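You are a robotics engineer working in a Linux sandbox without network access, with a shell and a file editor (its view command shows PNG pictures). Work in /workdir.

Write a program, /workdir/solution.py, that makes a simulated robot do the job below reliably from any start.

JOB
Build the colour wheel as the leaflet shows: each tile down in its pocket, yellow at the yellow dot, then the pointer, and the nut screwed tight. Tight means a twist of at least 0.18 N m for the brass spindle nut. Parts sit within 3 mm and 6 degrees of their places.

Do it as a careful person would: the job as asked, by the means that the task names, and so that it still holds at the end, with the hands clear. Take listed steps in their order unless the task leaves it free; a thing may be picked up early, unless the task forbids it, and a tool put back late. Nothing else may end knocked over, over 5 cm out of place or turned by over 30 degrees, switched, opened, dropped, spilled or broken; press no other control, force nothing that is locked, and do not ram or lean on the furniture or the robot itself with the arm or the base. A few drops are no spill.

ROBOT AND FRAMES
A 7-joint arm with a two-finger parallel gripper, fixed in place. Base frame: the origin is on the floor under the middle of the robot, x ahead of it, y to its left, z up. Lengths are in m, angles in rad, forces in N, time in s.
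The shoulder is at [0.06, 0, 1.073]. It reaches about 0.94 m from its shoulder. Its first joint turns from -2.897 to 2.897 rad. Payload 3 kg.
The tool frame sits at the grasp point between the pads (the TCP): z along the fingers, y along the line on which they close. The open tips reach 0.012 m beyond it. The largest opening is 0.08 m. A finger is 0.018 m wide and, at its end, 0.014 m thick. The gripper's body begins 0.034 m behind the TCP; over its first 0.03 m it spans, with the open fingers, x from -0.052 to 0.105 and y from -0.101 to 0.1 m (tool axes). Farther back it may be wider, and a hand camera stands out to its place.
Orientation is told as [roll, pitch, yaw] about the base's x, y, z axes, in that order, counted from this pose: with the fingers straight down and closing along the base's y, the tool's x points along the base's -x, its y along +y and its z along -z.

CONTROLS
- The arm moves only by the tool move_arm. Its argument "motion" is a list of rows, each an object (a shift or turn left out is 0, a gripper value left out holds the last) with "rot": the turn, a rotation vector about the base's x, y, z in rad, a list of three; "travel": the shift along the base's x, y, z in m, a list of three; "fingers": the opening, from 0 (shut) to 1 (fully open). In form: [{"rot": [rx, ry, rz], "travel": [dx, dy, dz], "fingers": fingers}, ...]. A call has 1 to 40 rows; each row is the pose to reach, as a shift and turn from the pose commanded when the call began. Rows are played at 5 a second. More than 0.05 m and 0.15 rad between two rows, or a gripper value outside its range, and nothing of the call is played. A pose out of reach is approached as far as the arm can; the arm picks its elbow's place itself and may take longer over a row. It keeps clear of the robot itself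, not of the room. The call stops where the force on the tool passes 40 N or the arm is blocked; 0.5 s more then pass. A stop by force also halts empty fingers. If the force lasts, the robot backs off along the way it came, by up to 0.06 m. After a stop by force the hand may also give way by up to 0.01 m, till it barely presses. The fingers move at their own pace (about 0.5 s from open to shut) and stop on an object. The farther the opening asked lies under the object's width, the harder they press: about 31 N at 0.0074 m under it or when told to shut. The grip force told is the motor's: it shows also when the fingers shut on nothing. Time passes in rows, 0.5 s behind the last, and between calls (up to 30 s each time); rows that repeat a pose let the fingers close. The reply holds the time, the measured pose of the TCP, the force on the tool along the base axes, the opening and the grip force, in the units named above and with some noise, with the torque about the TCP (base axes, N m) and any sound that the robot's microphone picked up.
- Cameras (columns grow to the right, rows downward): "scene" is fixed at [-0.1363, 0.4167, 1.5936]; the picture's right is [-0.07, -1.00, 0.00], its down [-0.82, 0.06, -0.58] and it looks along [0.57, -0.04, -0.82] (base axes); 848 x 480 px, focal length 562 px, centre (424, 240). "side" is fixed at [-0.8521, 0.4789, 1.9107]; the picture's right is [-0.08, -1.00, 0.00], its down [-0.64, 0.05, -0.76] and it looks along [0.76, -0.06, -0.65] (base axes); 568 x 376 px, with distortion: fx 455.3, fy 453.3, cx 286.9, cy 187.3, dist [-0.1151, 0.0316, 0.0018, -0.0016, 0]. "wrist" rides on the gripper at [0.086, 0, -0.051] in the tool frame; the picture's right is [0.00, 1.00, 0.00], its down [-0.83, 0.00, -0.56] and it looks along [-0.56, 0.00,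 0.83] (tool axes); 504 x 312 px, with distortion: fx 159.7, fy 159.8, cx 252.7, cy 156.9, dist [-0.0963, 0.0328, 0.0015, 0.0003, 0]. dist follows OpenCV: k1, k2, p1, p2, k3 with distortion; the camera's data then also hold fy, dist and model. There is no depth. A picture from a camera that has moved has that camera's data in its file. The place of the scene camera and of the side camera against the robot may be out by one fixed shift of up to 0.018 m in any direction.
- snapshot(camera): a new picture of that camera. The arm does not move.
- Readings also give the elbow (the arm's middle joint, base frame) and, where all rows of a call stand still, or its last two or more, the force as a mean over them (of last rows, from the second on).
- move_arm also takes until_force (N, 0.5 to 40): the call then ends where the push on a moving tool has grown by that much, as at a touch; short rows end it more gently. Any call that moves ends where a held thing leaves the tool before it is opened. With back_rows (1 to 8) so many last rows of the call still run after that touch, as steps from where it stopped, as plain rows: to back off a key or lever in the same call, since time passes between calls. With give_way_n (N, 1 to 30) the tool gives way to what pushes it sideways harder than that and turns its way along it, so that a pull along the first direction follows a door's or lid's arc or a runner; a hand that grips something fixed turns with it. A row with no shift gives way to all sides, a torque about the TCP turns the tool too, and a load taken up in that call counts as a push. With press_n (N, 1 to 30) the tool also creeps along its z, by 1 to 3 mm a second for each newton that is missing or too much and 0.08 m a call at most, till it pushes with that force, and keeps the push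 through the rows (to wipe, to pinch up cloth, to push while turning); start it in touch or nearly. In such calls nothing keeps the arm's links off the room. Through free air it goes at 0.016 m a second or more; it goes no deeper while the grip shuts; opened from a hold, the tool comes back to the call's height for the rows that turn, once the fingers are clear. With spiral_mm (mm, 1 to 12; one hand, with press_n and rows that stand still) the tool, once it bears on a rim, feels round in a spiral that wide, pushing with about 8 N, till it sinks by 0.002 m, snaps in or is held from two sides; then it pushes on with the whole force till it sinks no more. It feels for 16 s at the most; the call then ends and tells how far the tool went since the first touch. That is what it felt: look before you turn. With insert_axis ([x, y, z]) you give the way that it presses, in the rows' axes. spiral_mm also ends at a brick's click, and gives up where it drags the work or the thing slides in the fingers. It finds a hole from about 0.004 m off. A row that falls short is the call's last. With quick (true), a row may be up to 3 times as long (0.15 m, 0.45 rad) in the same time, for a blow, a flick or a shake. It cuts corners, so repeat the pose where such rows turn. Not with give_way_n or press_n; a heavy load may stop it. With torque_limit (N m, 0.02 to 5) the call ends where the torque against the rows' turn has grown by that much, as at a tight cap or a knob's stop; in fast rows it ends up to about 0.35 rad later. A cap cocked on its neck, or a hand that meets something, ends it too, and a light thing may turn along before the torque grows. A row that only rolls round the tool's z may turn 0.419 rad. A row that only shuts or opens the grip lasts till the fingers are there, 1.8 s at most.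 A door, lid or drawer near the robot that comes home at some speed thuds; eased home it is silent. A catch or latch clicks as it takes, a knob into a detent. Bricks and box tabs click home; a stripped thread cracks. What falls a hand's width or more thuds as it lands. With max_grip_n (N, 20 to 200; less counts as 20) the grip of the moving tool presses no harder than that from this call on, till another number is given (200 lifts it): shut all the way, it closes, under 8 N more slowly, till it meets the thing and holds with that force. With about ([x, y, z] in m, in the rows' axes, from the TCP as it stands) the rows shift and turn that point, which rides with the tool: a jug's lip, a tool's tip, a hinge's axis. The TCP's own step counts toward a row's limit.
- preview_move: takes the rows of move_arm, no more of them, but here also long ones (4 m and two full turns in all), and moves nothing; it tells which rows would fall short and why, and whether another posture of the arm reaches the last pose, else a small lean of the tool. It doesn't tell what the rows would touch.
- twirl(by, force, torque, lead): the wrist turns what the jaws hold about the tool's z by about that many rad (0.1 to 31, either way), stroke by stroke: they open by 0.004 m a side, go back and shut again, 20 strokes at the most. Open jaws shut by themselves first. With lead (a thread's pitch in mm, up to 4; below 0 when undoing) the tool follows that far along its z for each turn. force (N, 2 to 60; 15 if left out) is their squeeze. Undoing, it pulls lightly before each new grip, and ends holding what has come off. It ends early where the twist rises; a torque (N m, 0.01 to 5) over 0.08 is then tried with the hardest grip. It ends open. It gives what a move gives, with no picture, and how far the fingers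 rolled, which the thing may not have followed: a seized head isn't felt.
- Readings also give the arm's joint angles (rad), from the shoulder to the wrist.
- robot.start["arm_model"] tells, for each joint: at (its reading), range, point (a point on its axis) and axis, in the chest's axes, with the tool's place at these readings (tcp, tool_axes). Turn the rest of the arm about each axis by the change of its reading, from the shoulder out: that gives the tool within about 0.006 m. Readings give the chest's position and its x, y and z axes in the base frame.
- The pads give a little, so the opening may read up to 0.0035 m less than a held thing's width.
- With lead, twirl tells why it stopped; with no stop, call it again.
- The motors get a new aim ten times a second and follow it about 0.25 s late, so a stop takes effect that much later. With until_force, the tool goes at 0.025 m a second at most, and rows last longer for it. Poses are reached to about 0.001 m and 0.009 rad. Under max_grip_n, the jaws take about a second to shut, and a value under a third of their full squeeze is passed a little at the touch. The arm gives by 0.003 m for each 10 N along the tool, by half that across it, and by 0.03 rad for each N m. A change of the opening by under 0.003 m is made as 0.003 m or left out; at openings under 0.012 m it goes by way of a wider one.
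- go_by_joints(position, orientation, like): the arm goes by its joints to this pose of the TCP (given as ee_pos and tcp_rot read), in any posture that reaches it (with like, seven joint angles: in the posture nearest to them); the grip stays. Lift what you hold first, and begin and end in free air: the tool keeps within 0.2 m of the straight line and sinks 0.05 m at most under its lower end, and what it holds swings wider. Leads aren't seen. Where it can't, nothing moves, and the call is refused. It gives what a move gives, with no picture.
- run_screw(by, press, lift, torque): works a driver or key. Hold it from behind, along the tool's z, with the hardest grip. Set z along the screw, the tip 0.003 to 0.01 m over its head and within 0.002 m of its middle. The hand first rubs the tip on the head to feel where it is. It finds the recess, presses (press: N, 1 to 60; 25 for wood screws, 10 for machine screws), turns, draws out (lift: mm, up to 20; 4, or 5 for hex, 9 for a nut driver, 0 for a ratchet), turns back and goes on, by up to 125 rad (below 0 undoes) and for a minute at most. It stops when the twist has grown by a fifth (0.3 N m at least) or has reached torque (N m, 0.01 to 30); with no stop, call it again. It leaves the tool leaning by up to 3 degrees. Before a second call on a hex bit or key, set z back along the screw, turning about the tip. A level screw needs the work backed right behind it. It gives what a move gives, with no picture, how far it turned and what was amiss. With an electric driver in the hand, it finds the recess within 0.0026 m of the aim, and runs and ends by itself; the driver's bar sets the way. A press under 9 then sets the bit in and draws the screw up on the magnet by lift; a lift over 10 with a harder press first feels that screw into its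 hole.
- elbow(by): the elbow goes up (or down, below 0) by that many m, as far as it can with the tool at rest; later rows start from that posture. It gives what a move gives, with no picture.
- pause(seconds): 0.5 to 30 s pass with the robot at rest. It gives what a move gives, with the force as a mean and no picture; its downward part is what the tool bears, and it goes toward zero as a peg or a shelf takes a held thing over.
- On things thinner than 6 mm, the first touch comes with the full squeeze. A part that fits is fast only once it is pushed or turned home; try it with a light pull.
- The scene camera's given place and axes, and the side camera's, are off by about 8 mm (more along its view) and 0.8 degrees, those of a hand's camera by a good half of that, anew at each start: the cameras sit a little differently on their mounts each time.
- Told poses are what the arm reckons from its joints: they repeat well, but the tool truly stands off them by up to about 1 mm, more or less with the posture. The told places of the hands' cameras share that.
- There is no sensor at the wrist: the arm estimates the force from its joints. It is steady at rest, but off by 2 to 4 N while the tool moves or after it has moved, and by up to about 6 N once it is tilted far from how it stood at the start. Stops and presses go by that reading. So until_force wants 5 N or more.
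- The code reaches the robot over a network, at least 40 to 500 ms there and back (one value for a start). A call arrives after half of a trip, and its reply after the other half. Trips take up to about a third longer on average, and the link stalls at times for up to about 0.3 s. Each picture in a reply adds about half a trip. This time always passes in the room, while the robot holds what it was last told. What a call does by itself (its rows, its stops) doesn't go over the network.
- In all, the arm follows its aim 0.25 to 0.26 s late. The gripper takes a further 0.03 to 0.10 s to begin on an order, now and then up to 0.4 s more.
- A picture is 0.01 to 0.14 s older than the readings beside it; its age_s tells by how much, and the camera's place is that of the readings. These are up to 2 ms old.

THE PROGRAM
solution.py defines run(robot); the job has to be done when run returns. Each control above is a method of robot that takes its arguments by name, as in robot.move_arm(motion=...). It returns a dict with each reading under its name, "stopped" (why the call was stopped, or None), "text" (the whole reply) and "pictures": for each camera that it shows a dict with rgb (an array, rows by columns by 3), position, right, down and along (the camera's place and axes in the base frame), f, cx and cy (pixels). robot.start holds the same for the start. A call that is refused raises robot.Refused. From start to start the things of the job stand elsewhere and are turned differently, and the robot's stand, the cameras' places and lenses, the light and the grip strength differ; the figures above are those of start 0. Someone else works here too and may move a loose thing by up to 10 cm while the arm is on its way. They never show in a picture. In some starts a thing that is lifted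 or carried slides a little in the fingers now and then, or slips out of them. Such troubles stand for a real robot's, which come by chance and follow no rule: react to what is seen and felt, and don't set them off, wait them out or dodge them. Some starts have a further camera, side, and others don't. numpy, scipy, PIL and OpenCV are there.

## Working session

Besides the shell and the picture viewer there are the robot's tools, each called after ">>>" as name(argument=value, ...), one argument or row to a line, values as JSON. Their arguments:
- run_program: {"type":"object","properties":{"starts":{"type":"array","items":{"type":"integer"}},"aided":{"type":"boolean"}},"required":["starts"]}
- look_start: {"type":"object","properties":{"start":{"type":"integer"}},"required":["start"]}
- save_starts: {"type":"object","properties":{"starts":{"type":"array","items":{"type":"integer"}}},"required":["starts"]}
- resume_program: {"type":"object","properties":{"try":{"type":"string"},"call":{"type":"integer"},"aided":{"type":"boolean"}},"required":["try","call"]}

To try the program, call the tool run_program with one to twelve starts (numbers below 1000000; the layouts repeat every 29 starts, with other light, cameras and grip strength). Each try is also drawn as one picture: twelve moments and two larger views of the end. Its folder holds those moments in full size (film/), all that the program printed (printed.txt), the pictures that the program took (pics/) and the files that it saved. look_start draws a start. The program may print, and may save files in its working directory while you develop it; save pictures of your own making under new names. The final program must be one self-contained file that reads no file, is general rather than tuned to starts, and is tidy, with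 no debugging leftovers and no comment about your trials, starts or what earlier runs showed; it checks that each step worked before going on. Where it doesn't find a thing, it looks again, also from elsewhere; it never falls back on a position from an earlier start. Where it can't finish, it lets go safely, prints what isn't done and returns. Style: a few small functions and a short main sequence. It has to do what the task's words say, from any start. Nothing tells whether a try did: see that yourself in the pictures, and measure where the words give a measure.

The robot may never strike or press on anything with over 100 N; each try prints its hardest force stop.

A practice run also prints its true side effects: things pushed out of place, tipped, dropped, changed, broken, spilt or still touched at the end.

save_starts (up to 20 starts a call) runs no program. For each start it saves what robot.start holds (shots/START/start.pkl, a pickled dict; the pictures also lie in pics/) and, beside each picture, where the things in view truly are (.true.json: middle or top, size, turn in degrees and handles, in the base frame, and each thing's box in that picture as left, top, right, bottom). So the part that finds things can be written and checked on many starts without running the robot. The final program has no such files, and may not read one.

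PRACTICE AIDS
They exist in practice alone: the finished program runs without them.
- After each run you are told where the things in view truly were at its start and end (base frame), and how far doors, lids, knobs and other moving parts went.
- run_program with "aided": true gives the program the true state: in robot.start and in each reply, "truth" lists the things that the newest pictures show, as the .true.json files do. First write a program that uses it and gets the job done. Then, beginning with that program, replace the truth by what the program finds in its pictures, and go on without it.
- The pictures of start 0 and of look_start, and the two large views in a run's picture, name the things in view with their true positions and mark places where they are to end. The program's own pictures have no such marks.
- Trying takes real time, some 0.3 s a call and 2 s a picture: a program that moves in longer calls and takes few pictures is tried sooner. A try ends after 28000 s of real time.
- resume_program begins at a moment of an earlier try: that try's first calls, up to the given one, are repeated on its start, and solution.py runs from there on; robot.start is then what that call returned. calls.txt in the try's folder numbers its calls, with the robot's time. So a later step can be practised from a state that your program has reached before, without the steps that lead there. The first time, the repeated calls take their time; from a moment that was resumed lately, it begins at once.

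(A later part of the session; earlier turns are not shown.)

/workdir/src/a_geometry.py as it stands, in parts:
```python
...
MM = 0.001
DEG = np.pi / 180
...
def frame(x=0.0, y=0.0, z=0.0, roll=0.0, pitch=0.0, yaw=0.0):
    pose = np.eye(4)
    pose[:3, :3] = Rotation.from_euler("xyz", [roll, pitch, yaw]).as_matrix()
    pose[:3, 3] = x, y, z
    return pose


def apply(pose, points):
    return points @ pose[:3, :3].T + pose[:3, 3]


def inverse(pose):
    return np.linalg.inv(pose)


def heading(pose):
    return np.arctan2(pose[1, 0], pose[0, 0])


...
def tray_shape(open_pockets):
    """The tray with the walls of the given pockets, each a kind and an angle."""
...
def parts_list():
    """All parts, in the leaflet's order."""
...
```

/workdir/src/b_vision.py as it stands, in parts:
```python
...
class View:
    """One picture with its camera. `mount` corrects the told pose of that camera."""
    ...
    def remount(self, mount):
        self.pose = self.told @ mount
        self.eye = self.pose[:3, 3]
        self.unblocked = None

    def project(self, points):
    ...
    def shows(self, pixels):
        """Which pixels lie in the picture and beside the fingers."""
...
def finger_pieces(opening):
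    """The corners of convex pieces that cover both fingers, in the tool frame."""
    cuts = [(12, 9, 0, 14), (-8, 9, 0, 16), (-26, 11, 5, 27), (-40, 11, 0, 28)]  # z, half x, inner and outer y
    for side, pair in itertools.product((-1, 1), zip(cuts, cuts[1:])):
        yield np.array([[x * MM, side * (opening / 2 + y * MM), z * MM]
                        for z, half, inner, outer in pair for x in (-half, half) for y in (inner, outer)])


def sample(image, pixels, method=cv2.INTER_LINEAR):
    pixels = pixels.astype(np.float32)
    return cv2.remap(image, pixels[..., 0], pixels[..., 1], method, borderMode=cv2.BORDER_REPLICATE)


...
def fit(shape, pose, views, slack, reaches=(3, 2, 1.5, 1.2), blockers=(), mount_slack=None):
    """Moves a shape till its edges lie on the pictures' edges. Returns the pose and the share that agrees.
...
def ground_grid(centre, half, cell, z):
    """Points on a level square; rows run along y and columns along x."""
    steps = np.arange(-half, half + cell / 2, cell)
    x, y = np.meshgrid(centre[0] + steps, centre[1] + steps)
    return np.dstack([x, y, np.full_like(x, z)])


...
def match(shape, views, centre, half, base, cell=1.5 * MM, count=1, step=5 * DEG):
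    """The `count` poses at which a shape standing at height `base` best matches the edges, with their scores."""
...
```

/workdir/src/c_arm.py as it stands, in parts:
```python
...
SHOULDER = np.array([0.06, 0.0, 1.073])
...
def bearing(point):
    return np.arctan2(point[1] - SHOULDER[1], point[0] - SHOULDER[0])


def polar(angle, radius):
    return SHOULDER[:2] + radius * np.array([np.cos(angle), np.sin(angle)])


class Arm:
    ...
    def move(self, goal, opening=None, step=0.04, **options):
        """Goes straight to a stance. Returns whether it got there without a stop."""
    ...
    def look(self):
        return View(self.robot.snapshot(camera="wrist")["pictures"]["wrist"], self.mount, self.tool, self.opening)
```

>>> run_program(
  starts=[0,26],
)

```text
start 0: the program ran to its end; ended at 42 s after 32 calls; force stops 0; side effects: none; picture: runs/007_start0/film.png
truly, at the start (base frame, m): yellow ring tile middle [0.25, 0.498, 0.754], turned -63.0 degrees; amber ring tile middle [0.416, 0.53, 0.754], turned -36.0 degrees; orange ring tile middle [0.188, 0.42, 0.754], turned -37.0 degrees; vermilion ring tile middle [0.367, 0.467, 0.754], turned -53.0 degrees; red ring tile middle [0.268, 0.689, 0.754], turned -167.0 degrees; magenta ring tile middle [0.304, 0.437, 0.754], turned -50.0 degrees; violet ring tile middle [0.235, 0.6, 0.754], turned -39.0 degrees; indigo ring tile middle [0.247, 0.369, 0.754], turned 44.0 degrees; blue ring tile middle [0.499, 0.744, 0.754], turned -132.0 degrees; teal ring tile middle [0.189, 0.547, 0.754], turned -40.0 degrees; green ring tile middle [0.13, 0.492, 0.754], turned -160.0 degrees; lime ring tile middle [0.327, 0.58, 0.754], turned -98.0 degrees; yellow kite tile middle [0.59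, 0.17, 0.754], turned 140.0 degrees; orange triangle tile middle [0.699, 0.131, 0.754], turned -71.0 degrees; red kite tile middle [0.651, 0.259, 0.754], turned -57.0 degrees; violet triangle tile middle [0.598, -0.025, 0.754], turned -33.0 degrees
truly, at the end (base frame, m): yellow ring tile middle [0.25, 0.498, 0.754], turned -63.0 degrees; amber ring tile middle [0.416, 0.53, 0.754], turned -36.0 degrees; orange ring tile middle [0.188, 0.42, 0.754], turned -37.0 degrees; vermilion ring tile middle [0.367, 0.467, 0.754], turned -53.0 degrees; red ring tile middle [0.268, 0.689, 0.754], turned -167.0 degrees; magenta ring tile middle [0.304, 0.437, 0.754], turned -50.0 degrees; violet ring tile middle [0.235, 0.6, 0.754], turned -39.0 degrees; indigo ring tile middle [0.247, 0.369, 0.754], turned 44.0 degrees; blue ring tile middle [0.499, 0.744, 0.754], turned -132.0 degrees; teal ring tile middle [0.189, 0.547, 0.754], turned -40.0 degrees; green ring tile middle [0.13, 0.492, 0.754], turned -160.0 degrees; lime ring tile middle [0.327, 0.58, 0.754], turned -98.0 degrees; yellow kite tile middle [0.59, 0.17, 0.754], turned 140.0 degrees; orange triangle tile middle [0.699, 0.131, 0.754], turned -71.0 degrees; red kite tile middle [0.651, 0.259, 0.754], turned -57.0 degrees; violet triangle tile middle [0.598, -0.025, 0.754], turned -33.0 degrees
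0.0003 -0.0009  0.     -0.002  -0.0002] [-0.012, -0.222, -0.012, 2.309, -0.002, 1.302, 0.002] [0.0709, -0.001, 1.399] [-1.3, 1.2, -0.3] None
True 4.3 [-0.0001  0.0005 -0.0001 -0.005   0.     -0.0002] [0.162, -0.225, 0.159, 2.307, 0.028, 1.306, -0.026] [0.0671, 0.0138, 1.399] [-0.9, 0.1, 1.3] None
True 5.9 [-0.0005  0.0003  0.0006 -0.007   0.003   0.0008] [0.335, -0.234, 0.326, 2.304, 0.061, 1.312, -0.058] [0.0539, 0.026, 1.399] [-0.6, 0.9, 0.4] None
True 7.5 [-0.0009 -0.0002  0.0001  0.      0.      0.0038] [0.51, -0.255, 0.489, 2.307, 0.108, 1.312, -0.099] [0.0331, 0.0288, 1.397] [0.3, -0.6, -1.0] None
True 9.2 [-0.0005 -0.0007 -0.0002  0.      0.003   0.0008] [0.688, -0.281, 0.648, 2.304, 0.152, 1.321, -0.14] [0.009, 0.0231, 1.3951] [-1.1, -0.4, 0.9] None
True 15.7 [ 0.0002 -0.0005  0.     -0.003   0.      0.0014] [1.096, -0.194, 0.258, 2.101, 0.056, 1.229, -3.187] [0.0489, 0.025, 1.398] [-0.1, 0.8, 0.0] None
True 17.6 [-0.0006 -0.0005  0.0005 -0.004  -0.001  -0.0056] [1.044, 0.168, 0.243, 1.901, -0.079, 0.48, -3.084] [0.1088, 0.1241, 1.371] [0.9, -0.6, -1.1] None
True 19.6 [ 0.0003 -0.0002  0.0002 -0.002   0.004   0.0034] [0.838, 0.166, 0.143, 1.904, -0.038, 0.469, -3.121] [0.14, 0.1071, 1.3709] [1.2, -0.5, -0.6] None
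True 21.6 [ 0.     -0.0002  0.0003 -0.005  -0.003  -0.0026] [0.646, 0.166, 0.031, 1.897, 0.0, 0.48, -3.142] [0.1648, 0.082, 1.3708] [0.5, -1.2, -0.6] None
True 23.6 [-0.0004 -0.0003  0.0004  0.002   0.      0.0024] [0.545, 0.166, -0.175, 1.901, 0.058, 0.476, -3.182] [0.1811, 0.056, 1.371] [0.6, -0.1, 0.0] None
True 25.6 [-0.0006 -0.0001  0.     -0.007   0.002  -0.0026] [0.337, 0.169, -0.272, 1.904, 0.103, 0.473, -3.21] [0.191, 0.0229, 1.3711] [0.6, -0.3, -0.5] None
True 28.8 [-0.0004 -0.0001  0.      0.004   0.     -0.0006] [0.696, -0.333, -0.017, 2.351, -0.01, 1.124, -3.133] [0.041, -0.0169, 1.399] [-0.5, 0.5, -0.3] None
True 30.4 [ 0.0005 -0.0004  0.0007  0.     -0.005  -0.0006] [0.695, 0.005, -0.021, 2.684, -0.007, 0.007, -3.135] [0.126, 0.0521, 1.389] [1.4, -1.6, 0.2] None
True 34.4 [ 0.0005 -0.0004  0.      0.002  -0.002  -0.005 ] [0.649, 0.101, -0.073, 2.447, 0.016, 0.595, -1.578] [0.154, 0.064, 1.379] [0.2, -0.1, 0.9] None
True 38.0 [-0.0006 -0.     -0.0004 -0.004   0.001  -0.0062] [0.764, 0.178, -0.089, 2.278, 0.016, 1.087, -0.007] [0.164, 0.09, 1.369] [-0.7, -0.2, 1.0] None
True 41.6 [ 0.0002 -0.0002  0.0003 -0.005   0.001   0.0006] [0.881, 0.101, -0.105, 2.443, 0.021, 0.602, 1.555] [0.1389, 0.0818, 1.3789] [-0.2, -1.1, 0.3] None

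start 26: the program ran to its end; ended at 51 s after 32 calls; force stops 0; side effects: none; picture: runs/007_start26/film.png
truly, at the start (base frame, m): yellow ring tile middle [0.543, 0.277, 0.754], turned 12.0 degrees; amber ring tile middle [0.709, 0.187, 0.754], turned 90.0 degrees; orange ring tile middle [0.455, 0.302, 0.754], turned -134.0 degrees; vermilion ring tile middle [0.639, 0.167, 0.754], turned -96.0 degrees; red ring tile middle [0.889, 0.309, 0.754], turned -125.0 degrees; magenta ring tile middle [0.562, 0.191, 0.754], turned -82.0 degrees; violet ring tile middle [0.641, 0.416, 0.754], turned -118.0 degrees; indigo ring tile middle [0.484, 0.2, 0.754], turned -68.0 degrees; blue ring tile middle [0.759, 0.343, 0.754], turned -59.0 degrees; teal ring tile middle [0.574, 0.345, 0.754], turned -95.0 degrees; green ring tile middle [0.495, 0.409, 0.754], turned 126.0 degrees; lime ring tile middle [0.631, 0.305, 0.754], turned 91.0 degrees; yellow kite tile middle [0.594, -0.207, 0.754], turned -94.0 degrees; orange triangle tile middle [0.637, -0.357, 0.754], turned 101.0 degrees; red kite tile middle [0.686, -0.227, 0.754], turned -84.0 degrees; violet triangle tile middle [0.485, -0.295, 0.754], turned -103.0 degrees
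truly, at the end (base frame, m): yellow ring tile middle [0.543, 0.277, 0.754], turned 12.0 degrees; amber ring tile middle [0.709, 0.187, 0.754], turned 90.0 degrees; orange ring tile middle [0.455, 0.302, 0.754], turned -134.0 degrees; vermilion ring tile middle [0.639, 0.167, 0.754], turned -96.0 degrees; red ring tile middle [0.889, 0.309, 0.754], turned -125.0 degrees; magenta ring tile middle [0.562, 0.191, 0.754], turned -82.0 degrees; violet ring tile middle [0.641, 0.416, 0.754], turned -118.0 degrees; indigo ring tile middle [0.484, 0.2, 0.754], turned -68.0 degrees; blue ring tile middle [0.759, 0.343, 0.754], turned -59.0 degrees; teal ring tile middle [0.574, 0.345, 0.754], turned -95.0 degrees; green ring tile middle [0.495, 0.409, 0.754], turned 126.0 degrees; lime ring tile middle [0.631, 0.305, 0.754], turned 91.0 degrees; yellow kite tile middle [0.594, -0.207, 0.754], turned -94.0 degrees; orange triangle tile middle [0.637, -0.357, 0.754], turned 101.0 degrees; red kite tile middle [0.686, -0.227, 0.754], turned -84.0 degrees; violet triangle tile middle [0.485, -0.295, 0.754], turned -103.0 degrees
01  0.001  -0.002   0.0052] [0.302, -0.389, -0.934, 2.3, -0.278, 1.347, 0.246] [0.0089, -0.085, 1.3841] [-2.2, -0.6, -3.0] None
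True 7.9 [ 0.0002  0.0001  0.     -0.007   0.001  -0.0008] [0.504, -0.323, -0.801, 2.3, -0.213, 1.332, 0.194] [0.0481, -0.074, 1.3909] [-1.7, -1.9, -2.0] None
True 9.7 [-0.0006  0.0007  0.0002 -0.002   0.001   0.0002] [0.654, -0.276, -0.62, 2.304, -0.147, 1.319, 0.134] [0.072, -0.0511, 1.3949] [0.5, -1.4, -1.0] None
True 12.3 [ 0.0006 -0.0004 -0.0002  0.002   0.005   0.0012] [0.841, -0.244, -0.473, 2.3, -0.098, 1.318, 0.087] [0.0851, -0.029, 1.397] [-0.5, 0.2, -2.0] None
True 14.2 [ 0.0003 -0.0002  0.0003  0.002   0.      0.0032] [0.988, -0.23, -0.281, 2.306, -0.058, 1.309, 0.049] [0.082, -0.0088, 1.3991] [-0.3, -0.2, 0.4] None
True 21.6 [ 0.0002 -0.0002 -0.0004  0.      0.002   0.0038] [1.456, -0.251, -0.7, 2.101, -0.169, 1.237, -3.011] [0.111, -0.0232, 1.3951] [-0.3, 0.9, -1.6] None
True 23.7 [ 0.0001 -0.0005  0.0007  0.003  -0.005   0.0008] [1.34, 0.232, -0.789, 1.888, 0.311, 0.506, -3.346] [0.146, 0.1129, 1.3669] [-0.6, 1.8, -3.4] None
True 26.0 [ 0.0002  0.0002 -0.0004 -0.004  -0.003  -0.0012] [1.119, 0.257, -0.874, 1.885, 0.38, 0.513, -3.391] [0.1738, 0.0899, 1.365] [0.5, 3.2, -2.2] None
True 28.3 [ 0.0003  0.0011 -0.0001 -0.007   0.002  -0.0014] [0.915, 0.29, -0.981, 1.883, 0.464, 0.522, -3.444] [0.196, 0.0641, 1.3628] [2.5, 5.4, -3.4] None
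True 30.7 [-0.0004  0.0001  0.0002 -0.003  -0.001   0.0016] [0.688, 0.326, -1.07, 1.876, 0.534, 0.545, -3.489] [0.2129, 0.0319, 1.36] [0.4, 4.0, -1.4] None
True 33.1 [-0.0002  0.0003 -0.0004  0.002  -0.003  -0.0004] [0.391, 0.332, -1.075, 1.874, 0.532, 0.546, -3.484] [0.2169, -0.014, 1.359] [0.5, 2.7, -1.8] None
True 36.3 [-0.0007  0.0007  0.0004  0.006   0.005  -0.0004] [0.747, -0.405, -0.681, 2.32, -0.281, 1.154, -2.913] [0.047, -0.083, 1.3888] [0.1, -0.2, 0.4] None
True 38.6 [-0.0002  0.0005  0.0004 -0.003   0.      0.0006] [0.848, 0.044, -0.792, 2.648, 0.326, 0.014, -3.396] [0.1519, 0.015, 1.386] [2.0, 4.4, -2.9] None
True 42.8 [-0.0002 -0.0003  0.0001 -0.003   0.003  -0.0026] [1.021, 0.279, -1.101, 2.403, 0.414, 0.648, -1.862] [0.187, 0.0658, 1.3671] [1.2, 1.3, -1.2] None
True 46.6 [ 0.0004  0.0001 -0.0001 -0.003   0.003  -0.0018] [1.216, 0.642, -1.279, 2.204, 0.588, 1.264, -0.456] [0.2062, 0.1681, 1.312] [0.0, -0.5, -1.1] None
True 50.5 [-0.0002 -0.0006  0.0003  0.003   0.002   0.    ] [1.522, 0.876, -1.454, 2.33, 1.087, 1.04, 0.846] [0.1539, 0.2449, 1.2681] [-1.4, 0.3, -1.5] None
```

```bash
cd /workdir; cat > dev.py <<'EOF'
import glob, json, os, pickle, time, sys
from lib import *
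from PIL import Image
MOUNT = np.eye(4); MOUNT[:3, :3] = Rotation.from_matrix(np.c_[[0, 1, 0], [-0.829, 0, -0.559], [-0.559, 0, 0.829]]).as_matrix(); MOUNT[:3, 3] = 0.086, 0, -0.051
def picture(path):
    d = json.load(open(path[:-4] + '.json')); d['rgb'] = np.array(Image.open(path).convert('RGB'))
    for k in ('position', 'right', 'down', 'along'): d[k] = np.array(d[k])
    return d
def view(path, mount=np.eye(4), opening=0.08):
    v = View(picture(path), mount)
    if 'wrist' in path: v.tool = v.told @ inverse(MOUNT); v.opening = opening
    v.path = path
    return v
def wrist(run, **k): return [view(p, **k) for p in sorted(glob.glob(f'runs/{run}/pics/*_wrist.png'))]
def sheet(ims, cols, name='v/a.png', scale=1):
    h, w = ims[0].shape[:2]; rows = -(-len(ims) // cols); S = np.zeros((rows * h, cols * w, 3), np.uint8)
    for i, im in enumerate(ims): S[i // cols * h:(i // cols + 1) * h, i % cols * w:(i % cols + 1) * w] = im
    if scale != 1: S = cv2.resize(S, None, fx=scale, fy=scale, interpolation=cv2.INTER_AREA if scale < 1 else cv2.INTER_CUBIC)
    Image.fromarray(S).save(name)
def truth(start): 
    out = {}
    for f in glob.glob(f'shots/{start % 29}/pics/*.true.json'):
        for t in json.load(open(f))['things']: out[t['name']] = t
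    return out
EOF
cat src/a_geometry.py src/b_vision.py src/c_arm.py > lib.py; rm -f v/a.png; python3 -c "
from dev import *
V=wrist('007_start26')[1:]
sheet([v.rgb*np.where(v.shows(np.dstack(np.meshgrid(np.arange(504),np.arange(312))))[...,None],1,0.6) for v in V],4,scale=0.9); print(len(V))
"
```

```text
14
```

View /workdir/v/a.png

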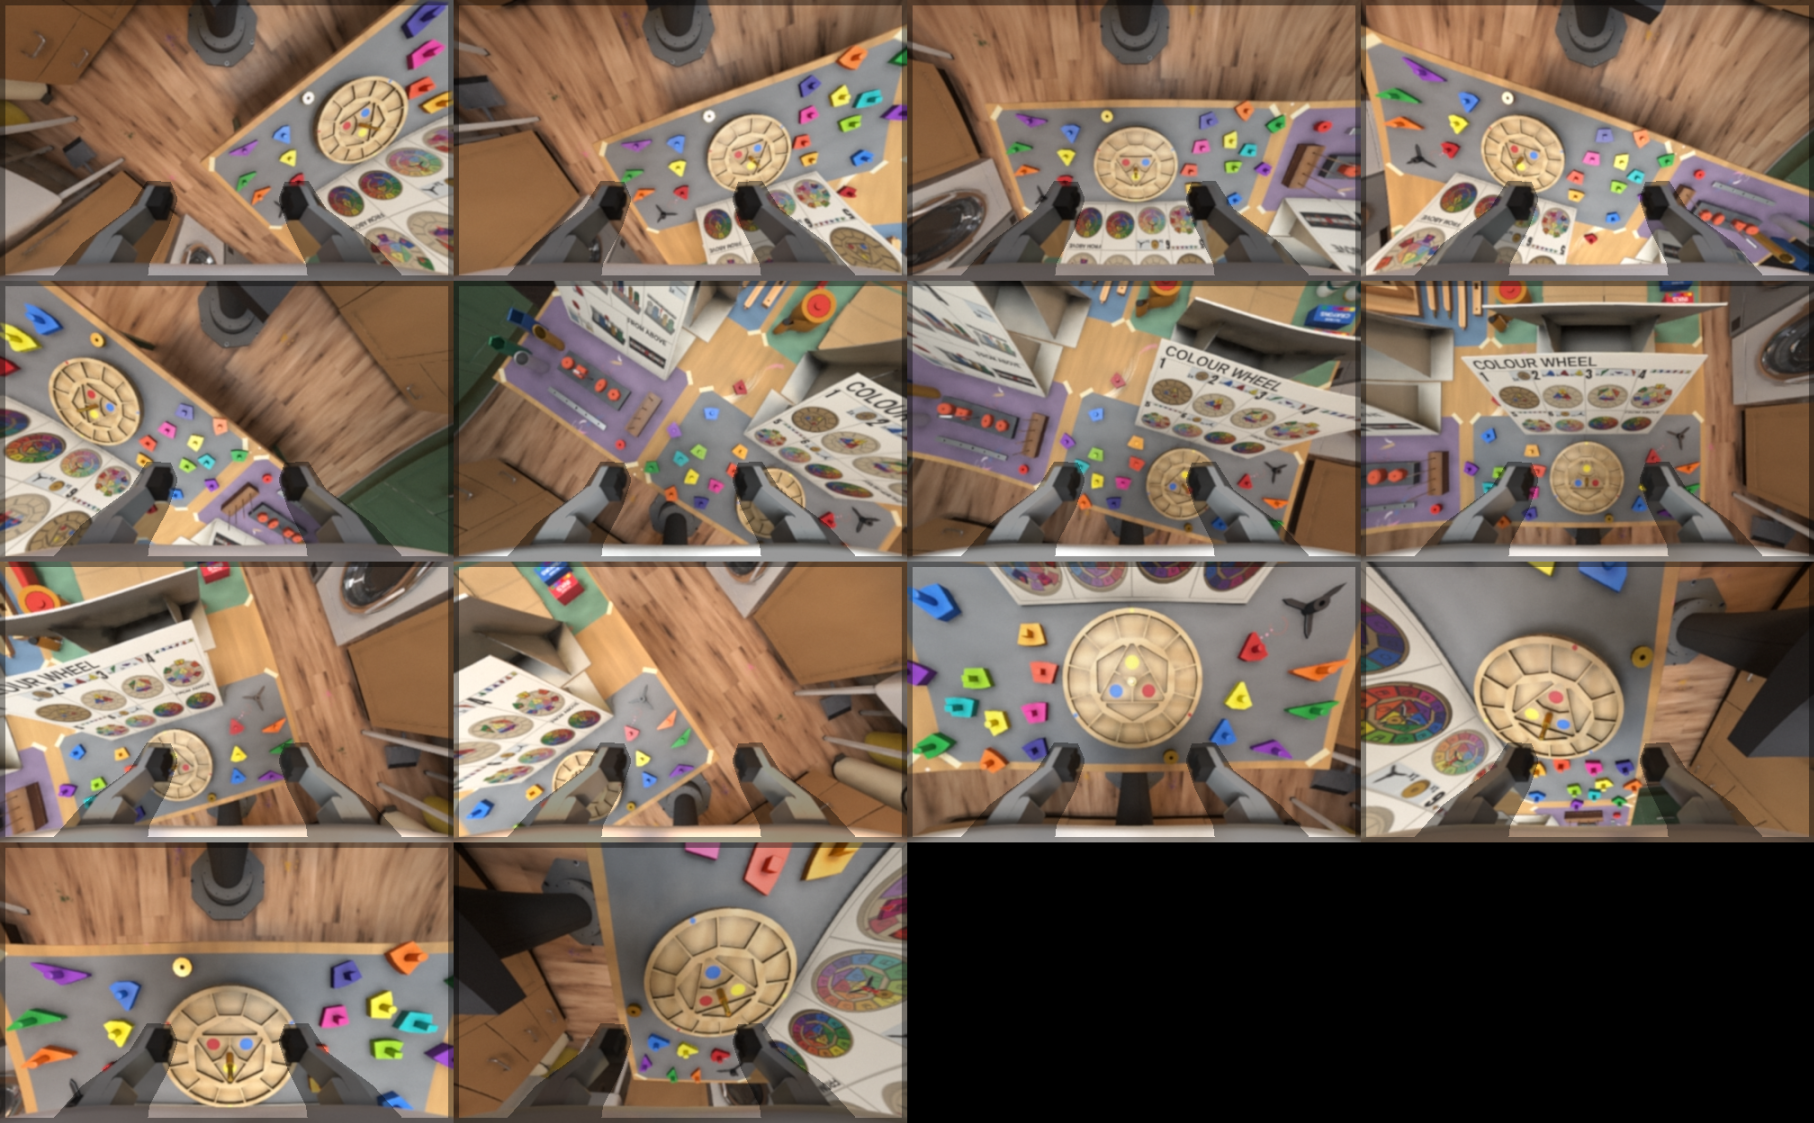

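```bash
cd /workdir; python3 - <<'EOF'
import pickle,numpy as np
for i in range(0,29,2):
    s=pickle.load(open(f'shots/{i}/start.pkl','rb')); print(i,s['chest position'],s['ee_pos'],s['tcp_rot'],s['joint angles'],round(s['pictures']['wrist']['f'],1),s['pictures']['wrist']['rgb'].shape,list(s['pictures']))
EOF
python3 - <<'EOF'
import re
p='/workdir/src/b_vision.py'; s=open(p).read()
s=s.replace('''    cuts = [(12, 9, 0, 14), (-8, 9, 0, 16), (-26, 11, 5, 27), (-40, 11, 0, 28)]  # z, half x, inner and outer y
''','''    cuts = [(12, 9, 0, 14), (-8, 9, 0, 16), (-26, 11, 5, 27), (-40, 11, 0, 28)]  # z, half x, inner and outer y
    yield np.array(list(itertools.product((-24, 24), (-102, 102), (-33, -50)))) * MM
''').replace("that cover both fingers","that cover the hand")
open(p,'w').write(s)
EOF
cat src/a_geometry.py src/b_vision.py src/c_arm.py > lib.py
cat > t14.py <<'EOF'
from dev import *
parts=parts_list(); shape=tray_shape([(p.shape.kind,heading(p.seat)) for p in parts[:18]])
F,_=pickle.load(open('frames.pkl','rb'))
def show(tag,P,share,V): 
    m=inverse(V[0].told)@V[0].pose
    print(tag,(P[:3,3]*1000).round(2),(Rotation.from_matrix(P[:3,:3]).as_euler('xyz')*1000).round(1),round(share,2),(m[:3,3]*1000).round(2),(Rotation.from_matrix(m[:3,:3]).as_rotvec()*1000).round(1))
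for st in (0,26):
    V=wrist(f'007_start{st}')[1:]
    t=time.time(); P,sc=match(shape,V[:10],F[st][:2],0.08,0.74,2*MM,1,3*DEG)[0]; show('match',P,sc,V)
    S=[.02,.02,.02,0,0,.1]; M=[.006]*3+[.01]*3
    P,sh=fit(shape,P,V[:10],S,(4,3,2,1.5,1.2),mount_slack=M); show('high',P,sh,V); print(time.time()-t)
    m=inverse(V[0].told)@V[0].pose
    for v in V: v.remount(m)
    P2,sh=fit(shape,P,V,S,(3,2,1.5,1.2),mount_slack=M); show('all',P2,sh,V)
    P2,sh=fit(shape,P,V[10:],S,(3,2,1.5,1.2),mount_slack=M); show('low',P2,sh,V[10:])
    for v in V[10:]:
        P3,sh=fit(shape,P2,[v],[.005,.005,0,0,0,.05]); show('  one',P3,sh,[v])
print(np.load('cal1.npy')[:6]*1000)
EOF
python3 t14.py
```

```text
0 [-0.0, -0.0001, 1.0731] [0.4502, -0.0067, 0.9899] [0.0, -0.002, 0.0] [-0.007, -0.365, -0.01, 2.683, -0.005, 0.822, -0.012] 159.7 (312, 504, 3) ['scene', 'wrist', 'side']
2 [-0.0002, -0.0001, 1.0729] [0.1632, 0.3453, 1.0224] [0.0, 0.0, 0.0] [1.262, -0.525, 0.017, 2.723, 0.01, 0.944, 1.271] 159.7 (312, 504, 3) ['scene', 'wrist', 'side']
4 [0.0001, -0.0, 1.0729] [0.3635, 0.3217, 1.026] [0.0, 0.0, 0.0] [0.803, -0.26, 0.012, 2.48, 0.003, 0.922, 0.812] 159.7 (312, 504, 3) ['scene', 'wrist', 'side']
6 [-0.0, -0.0, 1.073] [0.0959, 0.4208, 1.0507] [0.0, 0.0, 0.0] [1.272, -0.363, 0.204, 2.503, 0.086, 0.997, 1.417] 159.7 (312, 504, 3) ['scene', 'wrist', 'side']
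8 [-0.0, 0.0, 1.073] [0.3895, 0.1289, 1.0788] [0.002, 0.002, -0.001] [0.435, -0.618, -0.058, 2.637, -0.035, 1.124, 0.405] 159.7 (312, 504, 3) ['scene', 'wrist', 'side']
10 [-0.0001, -0.0001, 1.073] [0.1248, 0.521, 1.0848] [0.002, -0.002, 0.0] [1.393, -0.079, 0.052, 2.126, 0.003, 1.093, 1.443] 159.7 (312, 504, 3) ['scene', 'wrist', 'side']
12 [0.0001, 0.0001, 1.0729] [0.4481, 0.3262, 1.0096] [0.0, 0.0, 0.0] [0.695, -0.047, 0.005, 2.293, 0.0, 0.895, 0.7] 159.7 (312, 504, 3) ['scene', 'wrist', 'side']
14 [0.0, 0.0001, 1.0729] [0.1025, 0.3909, 1.0055] [0.002, 0.0, -0.002] [1.333, -0.387, 0.131, 2.655, 0.065, 0.869, 1.415] 159.7 (312, 504, 3) ['scene', 'wrist', 'side']
16 [-0.0001, -0.0002, 1.073] [0.3981, 0.2174, 1.0185] [0.0, 0.0, -0.002] [0.564, -0.377, 0.009, 2.611, 0.003, 0.906, 0.569] 159.7 (312, 504, 3) ['scene', 'wrist', 'side']
18 [-0.0001, 0.0, 1.073] [0.2721, 0.3395, 0.9998] [0.0, 0.0, 0.0] [0.993, -0.351, 0.019, 2.641, 0.009, 0.85, 1.007] 159.7 (312, 504, 3) ['scene', 'wrist', 'side']
20 [0.0, 0.0002, 1.0731] [0.4056, 0.205, 1.063] [0.0, 0.0, 0.0] [0.531, -0.436, 0.005, 2.541, 0.002, 1.037, 0.534] 159.7 (312, 504, 3) ['scene', 'wrist', 'side']
22 [-0.0001, 0.0001, 1.0729] [0.4215, 0.2399, 1.0569] [0.0, 0.0, 0.0] [0.555, -0.326, 0.03, 2.457, 0.012, 1.009, 0.578] 159.7 (312, 504, 3) ['scene', 'wrist', 'side']
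24 [0.0002, -0.0001, 1.073] [0.1819, 0.399, 0.9902] [0.0, 0.0, -0.001] [1.25, -0.278, 0.024, 2.602, 0.01, 0.819, 1.267] 159.7 (312, 504, 3) ['scene', 'wrist', 'side']
26 [-0.0002, 0.0001, 1.073] [0.3865, 0.4055, 1.038] [0.002, -0.002, -0.002] [0.881, -0.045, 0.012, 2.213, 0.002, 0.972, 0.894] 159.7 (312, 504, 3) ['scene', 'wrist', 'side']
28 [-0.0, 0.0001, 1.073] [0.4018, 0.2721, 1.041] [0.0, 0.0, 0.0] [0.672, -0.297, 0.0, 2.477, 0.0, 0.962, 0.672] 159.7 (312, 504, 3) ['scene', 'wrist', 'side']
match [472.04 332.39 740.  ] [  0.    0.  785.4] 0.55 [0. 0. 0.] [0. 0. 0.]
high [474.32 332.51 739.73] [  0.    0.  791.3] 0.68 [-3.53  0.46  5.73] [ 1.3  5.1 -6.7]
0.8905222415924072
all [474.41 332.72 740.98] [  0.    0.  787.4] 0.99 [-1.24 -0.44  7.72] [ 0.5 -1.9 -9.1]
low [474.42 332.88 740.78] [  0.    0.  788.2] 0.99 [-0.84 -0.18  7.81] [  2.1  -3.5 -10.4]
  one [474.37 333.01 740.78] [  0.    0.  788.1] 1.0 [-0.84 -0.18  7.81] [  2.1  -3.5 -10.4]
  one [474.42 332.8  740.78] [  0.    0.  789.1] 0.99 [-0.84 -0.18  7.81] [  2.1  -3.5 -10.4]
  one [474.34 333.03 740.78] [  0.    0.  788.7] 1.0 [-0.84 -0.18  7.81] [  2.1  -3.5 -10.4]
  one [474.41 332.8  740.78] [  0.   0. 787.] 0.99 [-0.84 -0.18  7.81] [  2.1  -3.5 -10.4]
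match [ 6.2033e+02 -7.3000e-01  7.4000e+02] [0. 0. 0.] 0.49 [0. 0. 0.] [-0. -0.  0.]
high [6.1704e+02 6.6000e-01 7.6572e+02] [0.  0.  0.2] 0.98 [  0.78   6.61 -25.38] [ 4.7  3.  -5.1]
0.7464454174041748
all [6.1711e+02 5.4000e-01 7.6874e+02] [ 0.   0.  -5.1] 0.65 [  0.53   9.76 -27.98] [ 9.9  3.3 -5. ]
low [6.1576e+02 3.1000e-01 7.6960e+02] [0. 0. 8.] 0.27 [  0.     9.49 -29.92] [ 1.5  5.1 -2.8]
  one [6.1575e+02 3.2000e-01 7.6960e+02] [0. 0. 8.] 1.0 [  0.     9.49 -29.92] [ 1.5  5.1 -2.8]
  one [ 6.1343e+02 -9.0000e-02  7.6960e+02] [ 0.   0.  31.4] 0.19 [  0.     9.49 -29.92] [ 1.5  5.1 -2.8]
  one [6.1576e+02 3.1000e-01 7.6960e+02] [0. 0. 8.] 0.0 [  0.     9.49 -29.92] [ 1.5  5.1 -2.8]
  one [ 6.1507e+02 -1.0000e-01  7.6960e+02] [0.  0.  2.9] 0.16 [  0.     9.49 -29.92] [ 1.5  5.1 -2.8]
[-0.96060978 -0.54419232  7.36133892  0.45708148 -2.27789038 -7.11385084]
```

```bash
cd /workdir; cat > t14.py <<'EOF'
from dev import *
parts=parts_list(); shape=tray_shape([(p.shape.kind,heading(p.seat)) for p in parts[:18]])
F,_=pickle.load(open('frames.pkl','rb'))
def show(tag,P,share,V): 
    m=inverse(V[0].told)@V[0].pose
    print(tag,(P[:3,3]*1000).round(2),(Rotation.from_matrix(P[:3,:3]).as_euler('xyz')*1000).round(1),round(share,2),(m[:3,3]*1000).round(2),(Rotation.from_matrix(m[:3,:3]).as_rotvec()*1000).round(1))
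rng=np.random.default_rng(0)
for st in (0,26):
    V=wrist(f'007_start{st}')[1:]
    t=time.time(); P,sc=match(shape,V[:10],F[st][:2],0.08,0.74,2*MM,1,3*DEG)[0]; show('match',P,sc,V)
    S=[.01,.01,.01,0,0,.05]; M=[.005]*3+[.01]*3
    P2,sh=fit(shape,P,V[10:],S,(8,6,4,3,2,1.5,1.2),mount_slack=M); show('low',P2,sh,V[10:]); print(time.time()-t)
    m=inverse(V[10].told)@V[10].pose
    pickle.dump((P2,m),open(f'cal_{st}.pkl','wb'))
    ok=0
    for k in range(12):
        e=frame(*rng.normal(0,.004,3),*rng.normal(0,.008,3))
        for v in V: v.remount(m@e)
        P,sc=match(shape,V[:10],F[st][:2],0.08,0.74,2*MM,1,3*DEG)[0]
        P3,sh=fit(shape,P,V[10:],S,(8,6,4,3,2,1.5,1.2),mount_slack=M); show('  rnd',P3,sh,V[10:])
EOF
python3 t14.py
```

```text
match [472.04 332.39 740.  ] [  0.    0.  785.4] 0.55 [0. 0. 0.] [0. 0. 0.]
low [474.43 332.87 740.8 ] [  0.    0.  787.8] 0.99 [-0.8  -0.15  7.78] [  2.2  -3.7 -10. ]
0.7532503604888916
  rnd [474.42 332.87 740.76] [  0.   0. 788.] 0.99 [-0.79 -0.19  7.82] [  2.1  -3.7 -10.2]
  rnd [474.43 332.87 740.78] [  0.    0.  787.9] 0.99 [-0.76 -0.19  7.8 ] [  2.1  -3.8 -10.1]
  rnd [474.41 332.88 740.78] [  0.    0.  788.3] 0.99 [-0.87 -0.19  7.81] [  2.1  -3.4 -10.5]
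  rnd [474.43 332.87 740.81] [  0.    0.  787.9] 0.99 [-0.76 -0.13  7.77] [  2.2  -3.8 -10.1]
  rnd [474.42 332.87 740.77] [  0.    0.  787.9] 0.99 [-0.78 -0.2   7.81] [  2.   -3.8 -10.2]
  rnd [474.42 332.88 740.77] [  0.    0.  788.2] 0.99 [-0.84 -0.18  7.81] [  2.1  -3.5 -10.3]
  rnd [474.44 332.85 740.78] [  0.    0.  787.6] 0.99 [-0.74 -0.16  7.8 ] [ 2.2 -3.9 -9.8]
  rnd [474.43 332.86 740.77] [  0.    0.  787.7] 0.99 [-0.79 -0.18  7.81] [  2.1  -3.7 -10. ]
  rnd [474.43 332.86 740.77] [  0.    0.  787.8] 0.99 [-0.76 -0.19  7.81] [  2.1  -3.8 -10. ]
  rnd [474.42 332.88 740.78] [  0.    0.  788.3] 0.99 [-0.83 -0.16  7.8 ] [  2.1  -3.6 -10.5]
  rnd [474.41 332.88 740.74] [  0.    0.  788.3] 0.99 [-0.86 -0.22  7.84] [  2.   -3.5 -10.5]
  rnd [474.43 332.87 740.77] [  0.    0.  787.8] 0.99 [-0.77 -0.21  7.82] [  2.   -3.8 -10.1]
match [ 6.2033e+02 -7.3000e-01  7.4000e+02] [0. 0. 0.] 0.49 [0. 0. 0.] [-0. -0.  0.]
low [ 6.1991e+02 -2.0000e-02  7.4037e+02] [ 0.   0.  -8.1] 0.99 [ 1.4   1.31 -2.26] [2.1 1.1 6. ]
0.777503490447998
  rnd [ 6.1992e+02 -1.4000e-01  7.4032e+02] [ 0.   0.  -9.9] 0.99 [ 1.7   1.21 -2.19] [1.8 0.  7.6]
  rnd [ 6.1992e+02 -2.0000e-02  7.4043e+02] [ 0.   0.  -8.1] 0.98 [ 1.43  1.41 -2.32] [2.4 1.  6.1]
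  rnd [ 6.1993e+02 -1.2000e-01  7.4038e+02] [ 0.   0.  -9.5] 0.99 [ 1.59  1.38 -2.28] [2.4 0.4 7.4]
  rnd [ 6.1993e+02 -8.0000e-02  7.4043e+02] [ 0.  0. -9.] 0.99 [ 1.52  1.38 -2.32] [2.2 0.6 6.9]
  rnd [ 6.1991e+02 -9.0000e-02  7.4043e+02] [ 0.   0.  -9.1] 0.99 [ 1.53  1.32 -2.29] [2.  0.6 6.9]
  rnd [ 6.1991e+02 -1.1000e-01  7.4038e+02] [ 0.   0.  -9.4] 0.99 [ 1.6   1.28 -2.24] [1.9 0.4 7.2]
  rnd [ 6.1993e+02 -4.0000e-02  7.4043e+02] [ 0.   0.  -8.4] 0.99 [ 1.4   1.4  -2.32] [2.3 1.1 6.4]
  rnd [ 6.1992e+02 -8.0000e-02  7.4038e+02] [ 0.  0. -9.] 0.99 [ 1.51  1.34 -2.26] [2.2 0.7 6.9]
  rnd [ 6.1991e+02 -4.0000e-02  7.4040e+02] [ 0.   0.  -8.3] 0.99 [ 1.46  1.32 -2.29] [2.1 0.9 6.2]
  rnd [ 6.1992e+02 -9.0000e-02  7.4040e+02] [ 0.  0. -9.] 0.99 [ 1.53  1.3  -2.27] [2.  0.6 6.8]
  rnd [ 6.1992e+02 -7.0000e-02  7.4042e+02] [ 0.   0.  -8.9] 0.99 [ 1.46  1.41 -2.31] [2.4 0.9 6.7]
  rnd [ 6.1993e+02 -4.0000e-02  7.4042e+02] [ 0.   0.  -8.4] 0.98 [ 1.39  1.43 -2.32] [2.5 1.2 6.4]
```

```bash
cd /workdir; cat > t15.py <<'EOF'
from dev import *
def stereo(a, b, bench, cell=2.5*MM):
    base = b.eye - a.eye; span = np.linalg.norm(base[:2]); height = a.eye[2] - bench
    grid = apply(frame(*a.eye[:2], bench, yaw=np.arctan2(base[1], base[0])), ground_grid([0, 0], 0.75, cell, 0)[140:-140])
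    pixels = [v.project(grid) for v in (a, b)]
    shown = [v.shows(p) for v, p in zip((a, b), pixels)]
    left, right = [np.pad(sample(v.rgb, p) * s[..., None], ((0, 0), (160, 48), (0, 0))) for v, p, s in zip((a, b), pixels, shown)]
    matcher = cv2.StereoSGBM_create(-48, 208, 5, P1=300, P2=2400, disp12MaxDiff=1, uniquenessRatio=15, speckleWindowSize=30, speckleRange=2, mode=cv2.STEREO_SGBM_MODE_HH)
    shift = matcher.compute(left, right)[:, 160:-48] / 16
    rows, cols = np.nonzero((shift > 2) & shown[0])
    d = shift[rows, cols]
    inner = [cv2.erode(s.astype(np.uint8), np.ones((7, 7), np.uint8)) > 0 for s in shown]
    ok = inner[0][rows, cols] & inner[1][rows, np.clip(cols - d.round().astype(int), 0, None)] & (cols > d)
    share = (d * cell / (span + d * cell))[:, None]
    return (grid[rows, cols] * (1 - share) + a.eye * share)[ok], shift, left
def draw(pts, P, res=0.002):
    q = apply(inverse(P), pts); q = q[np.argsort(q[:, 2])]
    im = np.zeros((int(0.9/res), int(1.4/res), 3), np.uint8)
    r = ((0.55 - q[:, 0]) / res).astype(int); c = ((0.85 - q[:, 1]) / res).astype(int)
    ok = (r >= 0) & (r < im.shape[0]) & (c >= 0) & (c < im.shape[1])
    col = cv2.applyColorMap(np.clip(q[:, 2] / 0.35 * 255, 0, 255).astype(np.uint8)[:, None], cv2.COLORMAP_TURBO)[:, 0, ::-1]
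    im[r[ok], c[ok]] = col[ok]; return im
if __name__=='__main__':
  ims=[]
  for st in (0,26):
    P,m=pickle.load(open(f'cal_{st}.pkl','rb'))
    V=wrist(f'007_start{st}',mount=m)[1:]
    t=time.time(); C=[stereo(V[i],V[i+1],P[2,3])[0] for i in (0,1,2,3,5,6,7,8)]; print(time.time()-t,[len(c) for c in C])
    C=[c[c[:,2]>P[2,3]+0.02] for c in C]
    T=[cKDTree(c) for c in C]; A=np.vstack(C)
    votes=sum(np.isfinite(t.query(A,distance_upper_bound=0.005)[0]) for t in T)
    ims+=[draw(A,P),draw(A[votes>=2],P)]
  sheet(ims,2)
EOF
rm -f v/a.png; python3 t15.py
```

```text
2.978764533996582 [13576, 17889, 17528, 17070, 47058, 26222, 24594, 19051]
3.4787778854370117 [15737, 12138, 12368, 10861, 40228, 39435, 15727, 22027]
```

View /workdir/v/a.png

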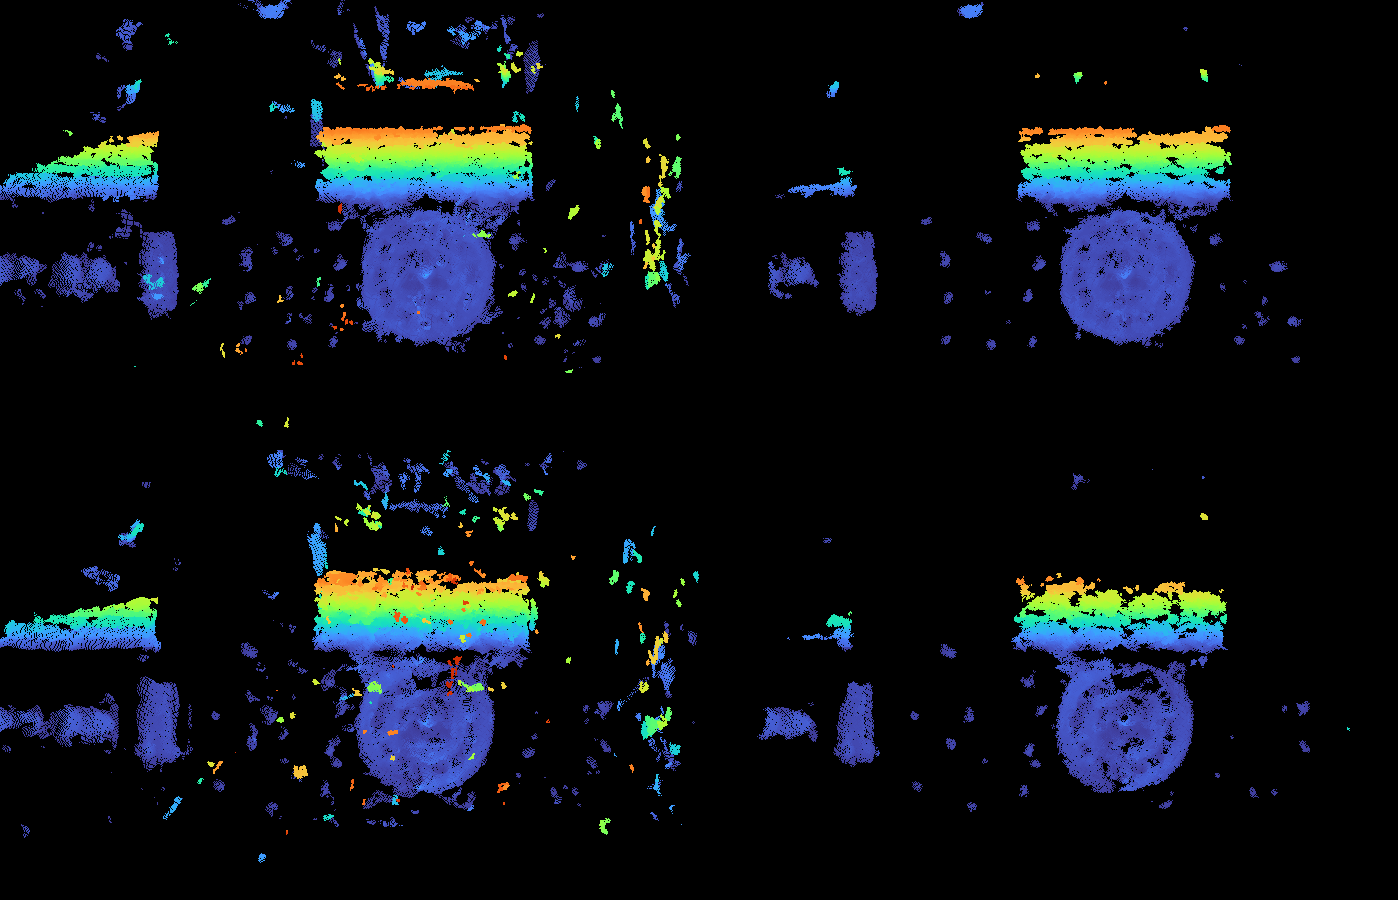

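```bash
cd /workdir; cat > exp1.py <<'EOF'

def run(robot):
    log = open("log.txt", "w")
    arm = Arm(robot)
    parts = parts_list(); shape = tray_shape([(p.shape.kind, heading(p.seat)) for p in parts[:18]])
    tray = match(shape, [View(robot.start["pictures"]["scene"])], [0.3, 0], 0.7, 0.74, 3 * MM, 1, 10 * DEG)[0][0]
    b0 = bearing(tray[:, 3]); r0 = np.linalg.norm(tray[:2, 3] - SHOULDER[:2])
    def say(tag): print(tag, arm.reading["time"], np.round(arm.stance - arm.aim, 4), arm.reading["joint angles"], arm.reading["elbow"], arm.reading["force"], arm.reading["stopped"], file=log, flush=True)
    def go(b, r, z, pitch, wind, look=True):
        ok = arm.move([*polar(b, r), z, 0, pitch, b + wind], 0); say("go")
        if abs(arm.reading["joint angles"][2]) > 0.4:
            arm.reading = robot.elbow(by=0.1); say("elbow"); print(arm.reading["text"].split("chest axes")[1][50:], file=log)
        if look: arm.look()
    Z = 1.08
    arm.move([*arm.aim[:2], Z, 0, 0, arm.aim[5]], 0)
    near, far = r0 - 0.07, r0 + 0.06
    for d in np.linspace(0.42, -0.36, 7): go(b0 + d / r0, near, Z, 0.6, 0)
    go(b0 - 0.36 / r0, 0.55, Z, 0, np.pi / 2, False)
    for d in np.linspace(-0.36, 0.42, 7): go(b0 + d / (r0 + 0.1), far, Z, 0.6, np.pi)
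    go(b0, r0 - 0.05, Z, 0.45, np.pi, False)
    go(b0, r0 - 0.05, 0.93, 0.45, np.pi)
    go(b0, r0 - 0.03, 0.90, 0.0, np.pi / 2)
    go(b0, r0 - 0.02, 0.90, 0.4, 0)
    go(b0, r0 - 0.03, 0.90, 0.0, -np.pi / 2)
EOF
cat src/a_geometry.py src/b_vision.py src/c_arm.py exp1.py > solution.py
```

```text
(no output)
```

>>> run_program(
  starts=[21,22],
)

```text
start 21: the program ran to its end; ended at 67 s after 45 calls; force stops 0; side effects: none; picture: runs/008_start21/film.png
truly, at the start (base frame, m): yellow ring tile middle [0.683, 0.236, 0.754], turned -104.0 degrees; amber ring tile middle [0.823, 0.158, 0.754], turned -86.0 degrees; orange ring tile middle [0.579, 0.237, 0.754], turned -95.0 degrees; vermilion ring tile middle [0.75, 0.149, 0.754], turned -19.0 degrees; red ring tile middle [0.901, 0.257, 0.754], turned -149.0 degrees; magenta ring tile middle [0.657, 0.125, 0.754], turned -86.0 degrees; violet ring tile middle [0.797, 0.368, 0.754], turned -28.0 degrees; indigo ring tile middle [0.577, 0.124, 0.754], turned -141.0 degrees; blue ring tile middle [0.828, 0.232, 0.754], turned -78.0 degrees; teal ring tile middle [0.681, 0.359, 0.754], turned -83.0 degrees; green ring tile middle [0.586, 0.373, 0.754], turned 142.0 degrees; lime ring tile middle [0.76, 0.225, 0.754], turned -77.0 degrees; yellow kite tile middle [0.684, -0.231, 0.754], turned 27.0 degrees; orange triangle tile middle [0.716, -0.354, 0.754], turned -93.0 degrees; red kite tile middle [0.808, -0.259, 0.754], turned -108.0 degrees; violet triangle tile middle [0.592, -0.364, 0.754], turned -83.0 degrees
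truly, at the end (base frame, m): yellow ring tile middle [0.683, 0.236, 0.754], turned -104.0 degrees; amber ring tile middle [0.823, 0.158, 0.754], turned -86.0 degrees; orange ring tile middle [0.579, 0.237, 0.754], turned -95.0 degrees; vermilion ring tile middle [0.75, 0.149, 0.754], turned -19.0 degrees; red ring tile middle [0.901, 0.257, 0.754], turned -149.0 degrees; magenta ring tile middle [0.657, 0.125, 0.754], turned -86.0 degrees; violet ring tile middle [0.797, 0.368, 0.754], turned -28.0 degrees; indigo ring tile middle [0.577, 0.124, 0.754], turned -141.0 degrees; blue ring tile middle [0.828, 0.232, 0.754], turned -78.0 degrees; teal ring tile middle [0.681, 0.359, 0.754], turned -83.0 degrees; green ring tile middle [0.586, 0.373, 0.754], turned 142.0 degrees; lime ring tile middle [0.76, 0.225, 0.754], turned -77.0 degrees; yellow kite tile middle [0.684, -0.231, 0.754], turned 27.0 degrees; orange triangle tile middle [0.716, -0.354, 0.754], turned -93.0 degrees; red kite tile middle [0.808, -0.259, 0.754], turned -108.0 degrees; violet triangle tile middle [0.592, -0.364, 0.754], turned -83.0 degrees

start 22: the program ran to its end; ended at 57 s after 41 calls; force stops 0; side effects: none; picture: runs/008_start22/film.png
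truly, at the start (base frame, m): yellow ring tile middle [0.171, 0.475, 0.754], turned -40.0 degrees; amber ring tile middle [0.355, 0.521, 0.754], turned -117.0 degrees; orange ring tile middle [0.095, 0.401, 0.754], turned -8.0 degrees; vermilion ring tile middle [0.295, 0.458, 0.754], turned -45.0 degrees; red ring tile middle [0.312, 0.761, 0.754], turned 45.0 degrees; magenta ring tile middle [0.251, 0.414, 0.754], turned -49.0 degrees; violet ring tile middle [0.108, 0.581, 0.754], turned -142.0 degrees; indigo ring tile middle [0.192, 0.377, 0.754], turned -62.0 degrees; blue ring tile middle [0.259, 0.644, 0.754], turned -163.0 degrees; teal ring tile middle [0.034, 0.618, 0.754], turned 28.0 degrees; green ring tile middle [0.068, 0.502, 0.754], turned -47.0 degrees; lime ring tile middle [0.206, 0.574, 0.754], turned -25.0 degrees; yellow kite tile middle [0.503, 0.185, 0.754], turned -30.0 degrees; orange triangle tile middle [0.679, 0.111, 0.754], turned -41.0 degrees; red kite tile middle [0.561, 0.242, 0.754], turned -60.0 degrees; violet triangle tile middle [0.597, -0.012, 0.754], turned 21.0 degrees
truly, at the end (base frame, m): yellow ring tile middle [0.171, 0.475, 0.754], turned -40.0 degrees; amber ring tile middle [0.355, 0.521, 0.754], turned -117.0 degrees; orange ring tile middle [0.095, 0.401, 0.754], turned -8.0 degrees; vermilion ring tile middle [0.295, 0.458, 0.754], turned -45.0 degrees; red ring tile middle [0.312, 0.761, 0.754], turned 45.0 degrees; magenta ring tile middle [0.251, 0.414, 0.754], turned -49.0 degrees; violet ring tile middle [0.108, 0.581, 0.754], turned -142.0 degrees; indigo ring tile middle [0.192, 0.377, 0.754], turned -62.0 degrees; blue ring tile middle [0.259, 0.644, 0.754], turned -163.0 degrees; teal ring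 tile middle [0.034, 0.618, 0.754], turned 28.0 degrees; green ring tile middle [0.068, 0.502, 0.754], turned -47.0 degrees; lime ring tile middle [0.206, 0.574, 0.754], turned -25.0 degrees; yellow kite tile middle [0.503, 0.185, 0.754], turned -30.0 degrees; orange triangle tile middle [0.679, 0.111, 0.754], turned -41.0 degrees; red kite tile middle [0.561, 0.242, 0.754], turned -60.0 degrees; violet triangle tile middle [0.597, -0.012, 0.754], turned 21.0 degrees
```

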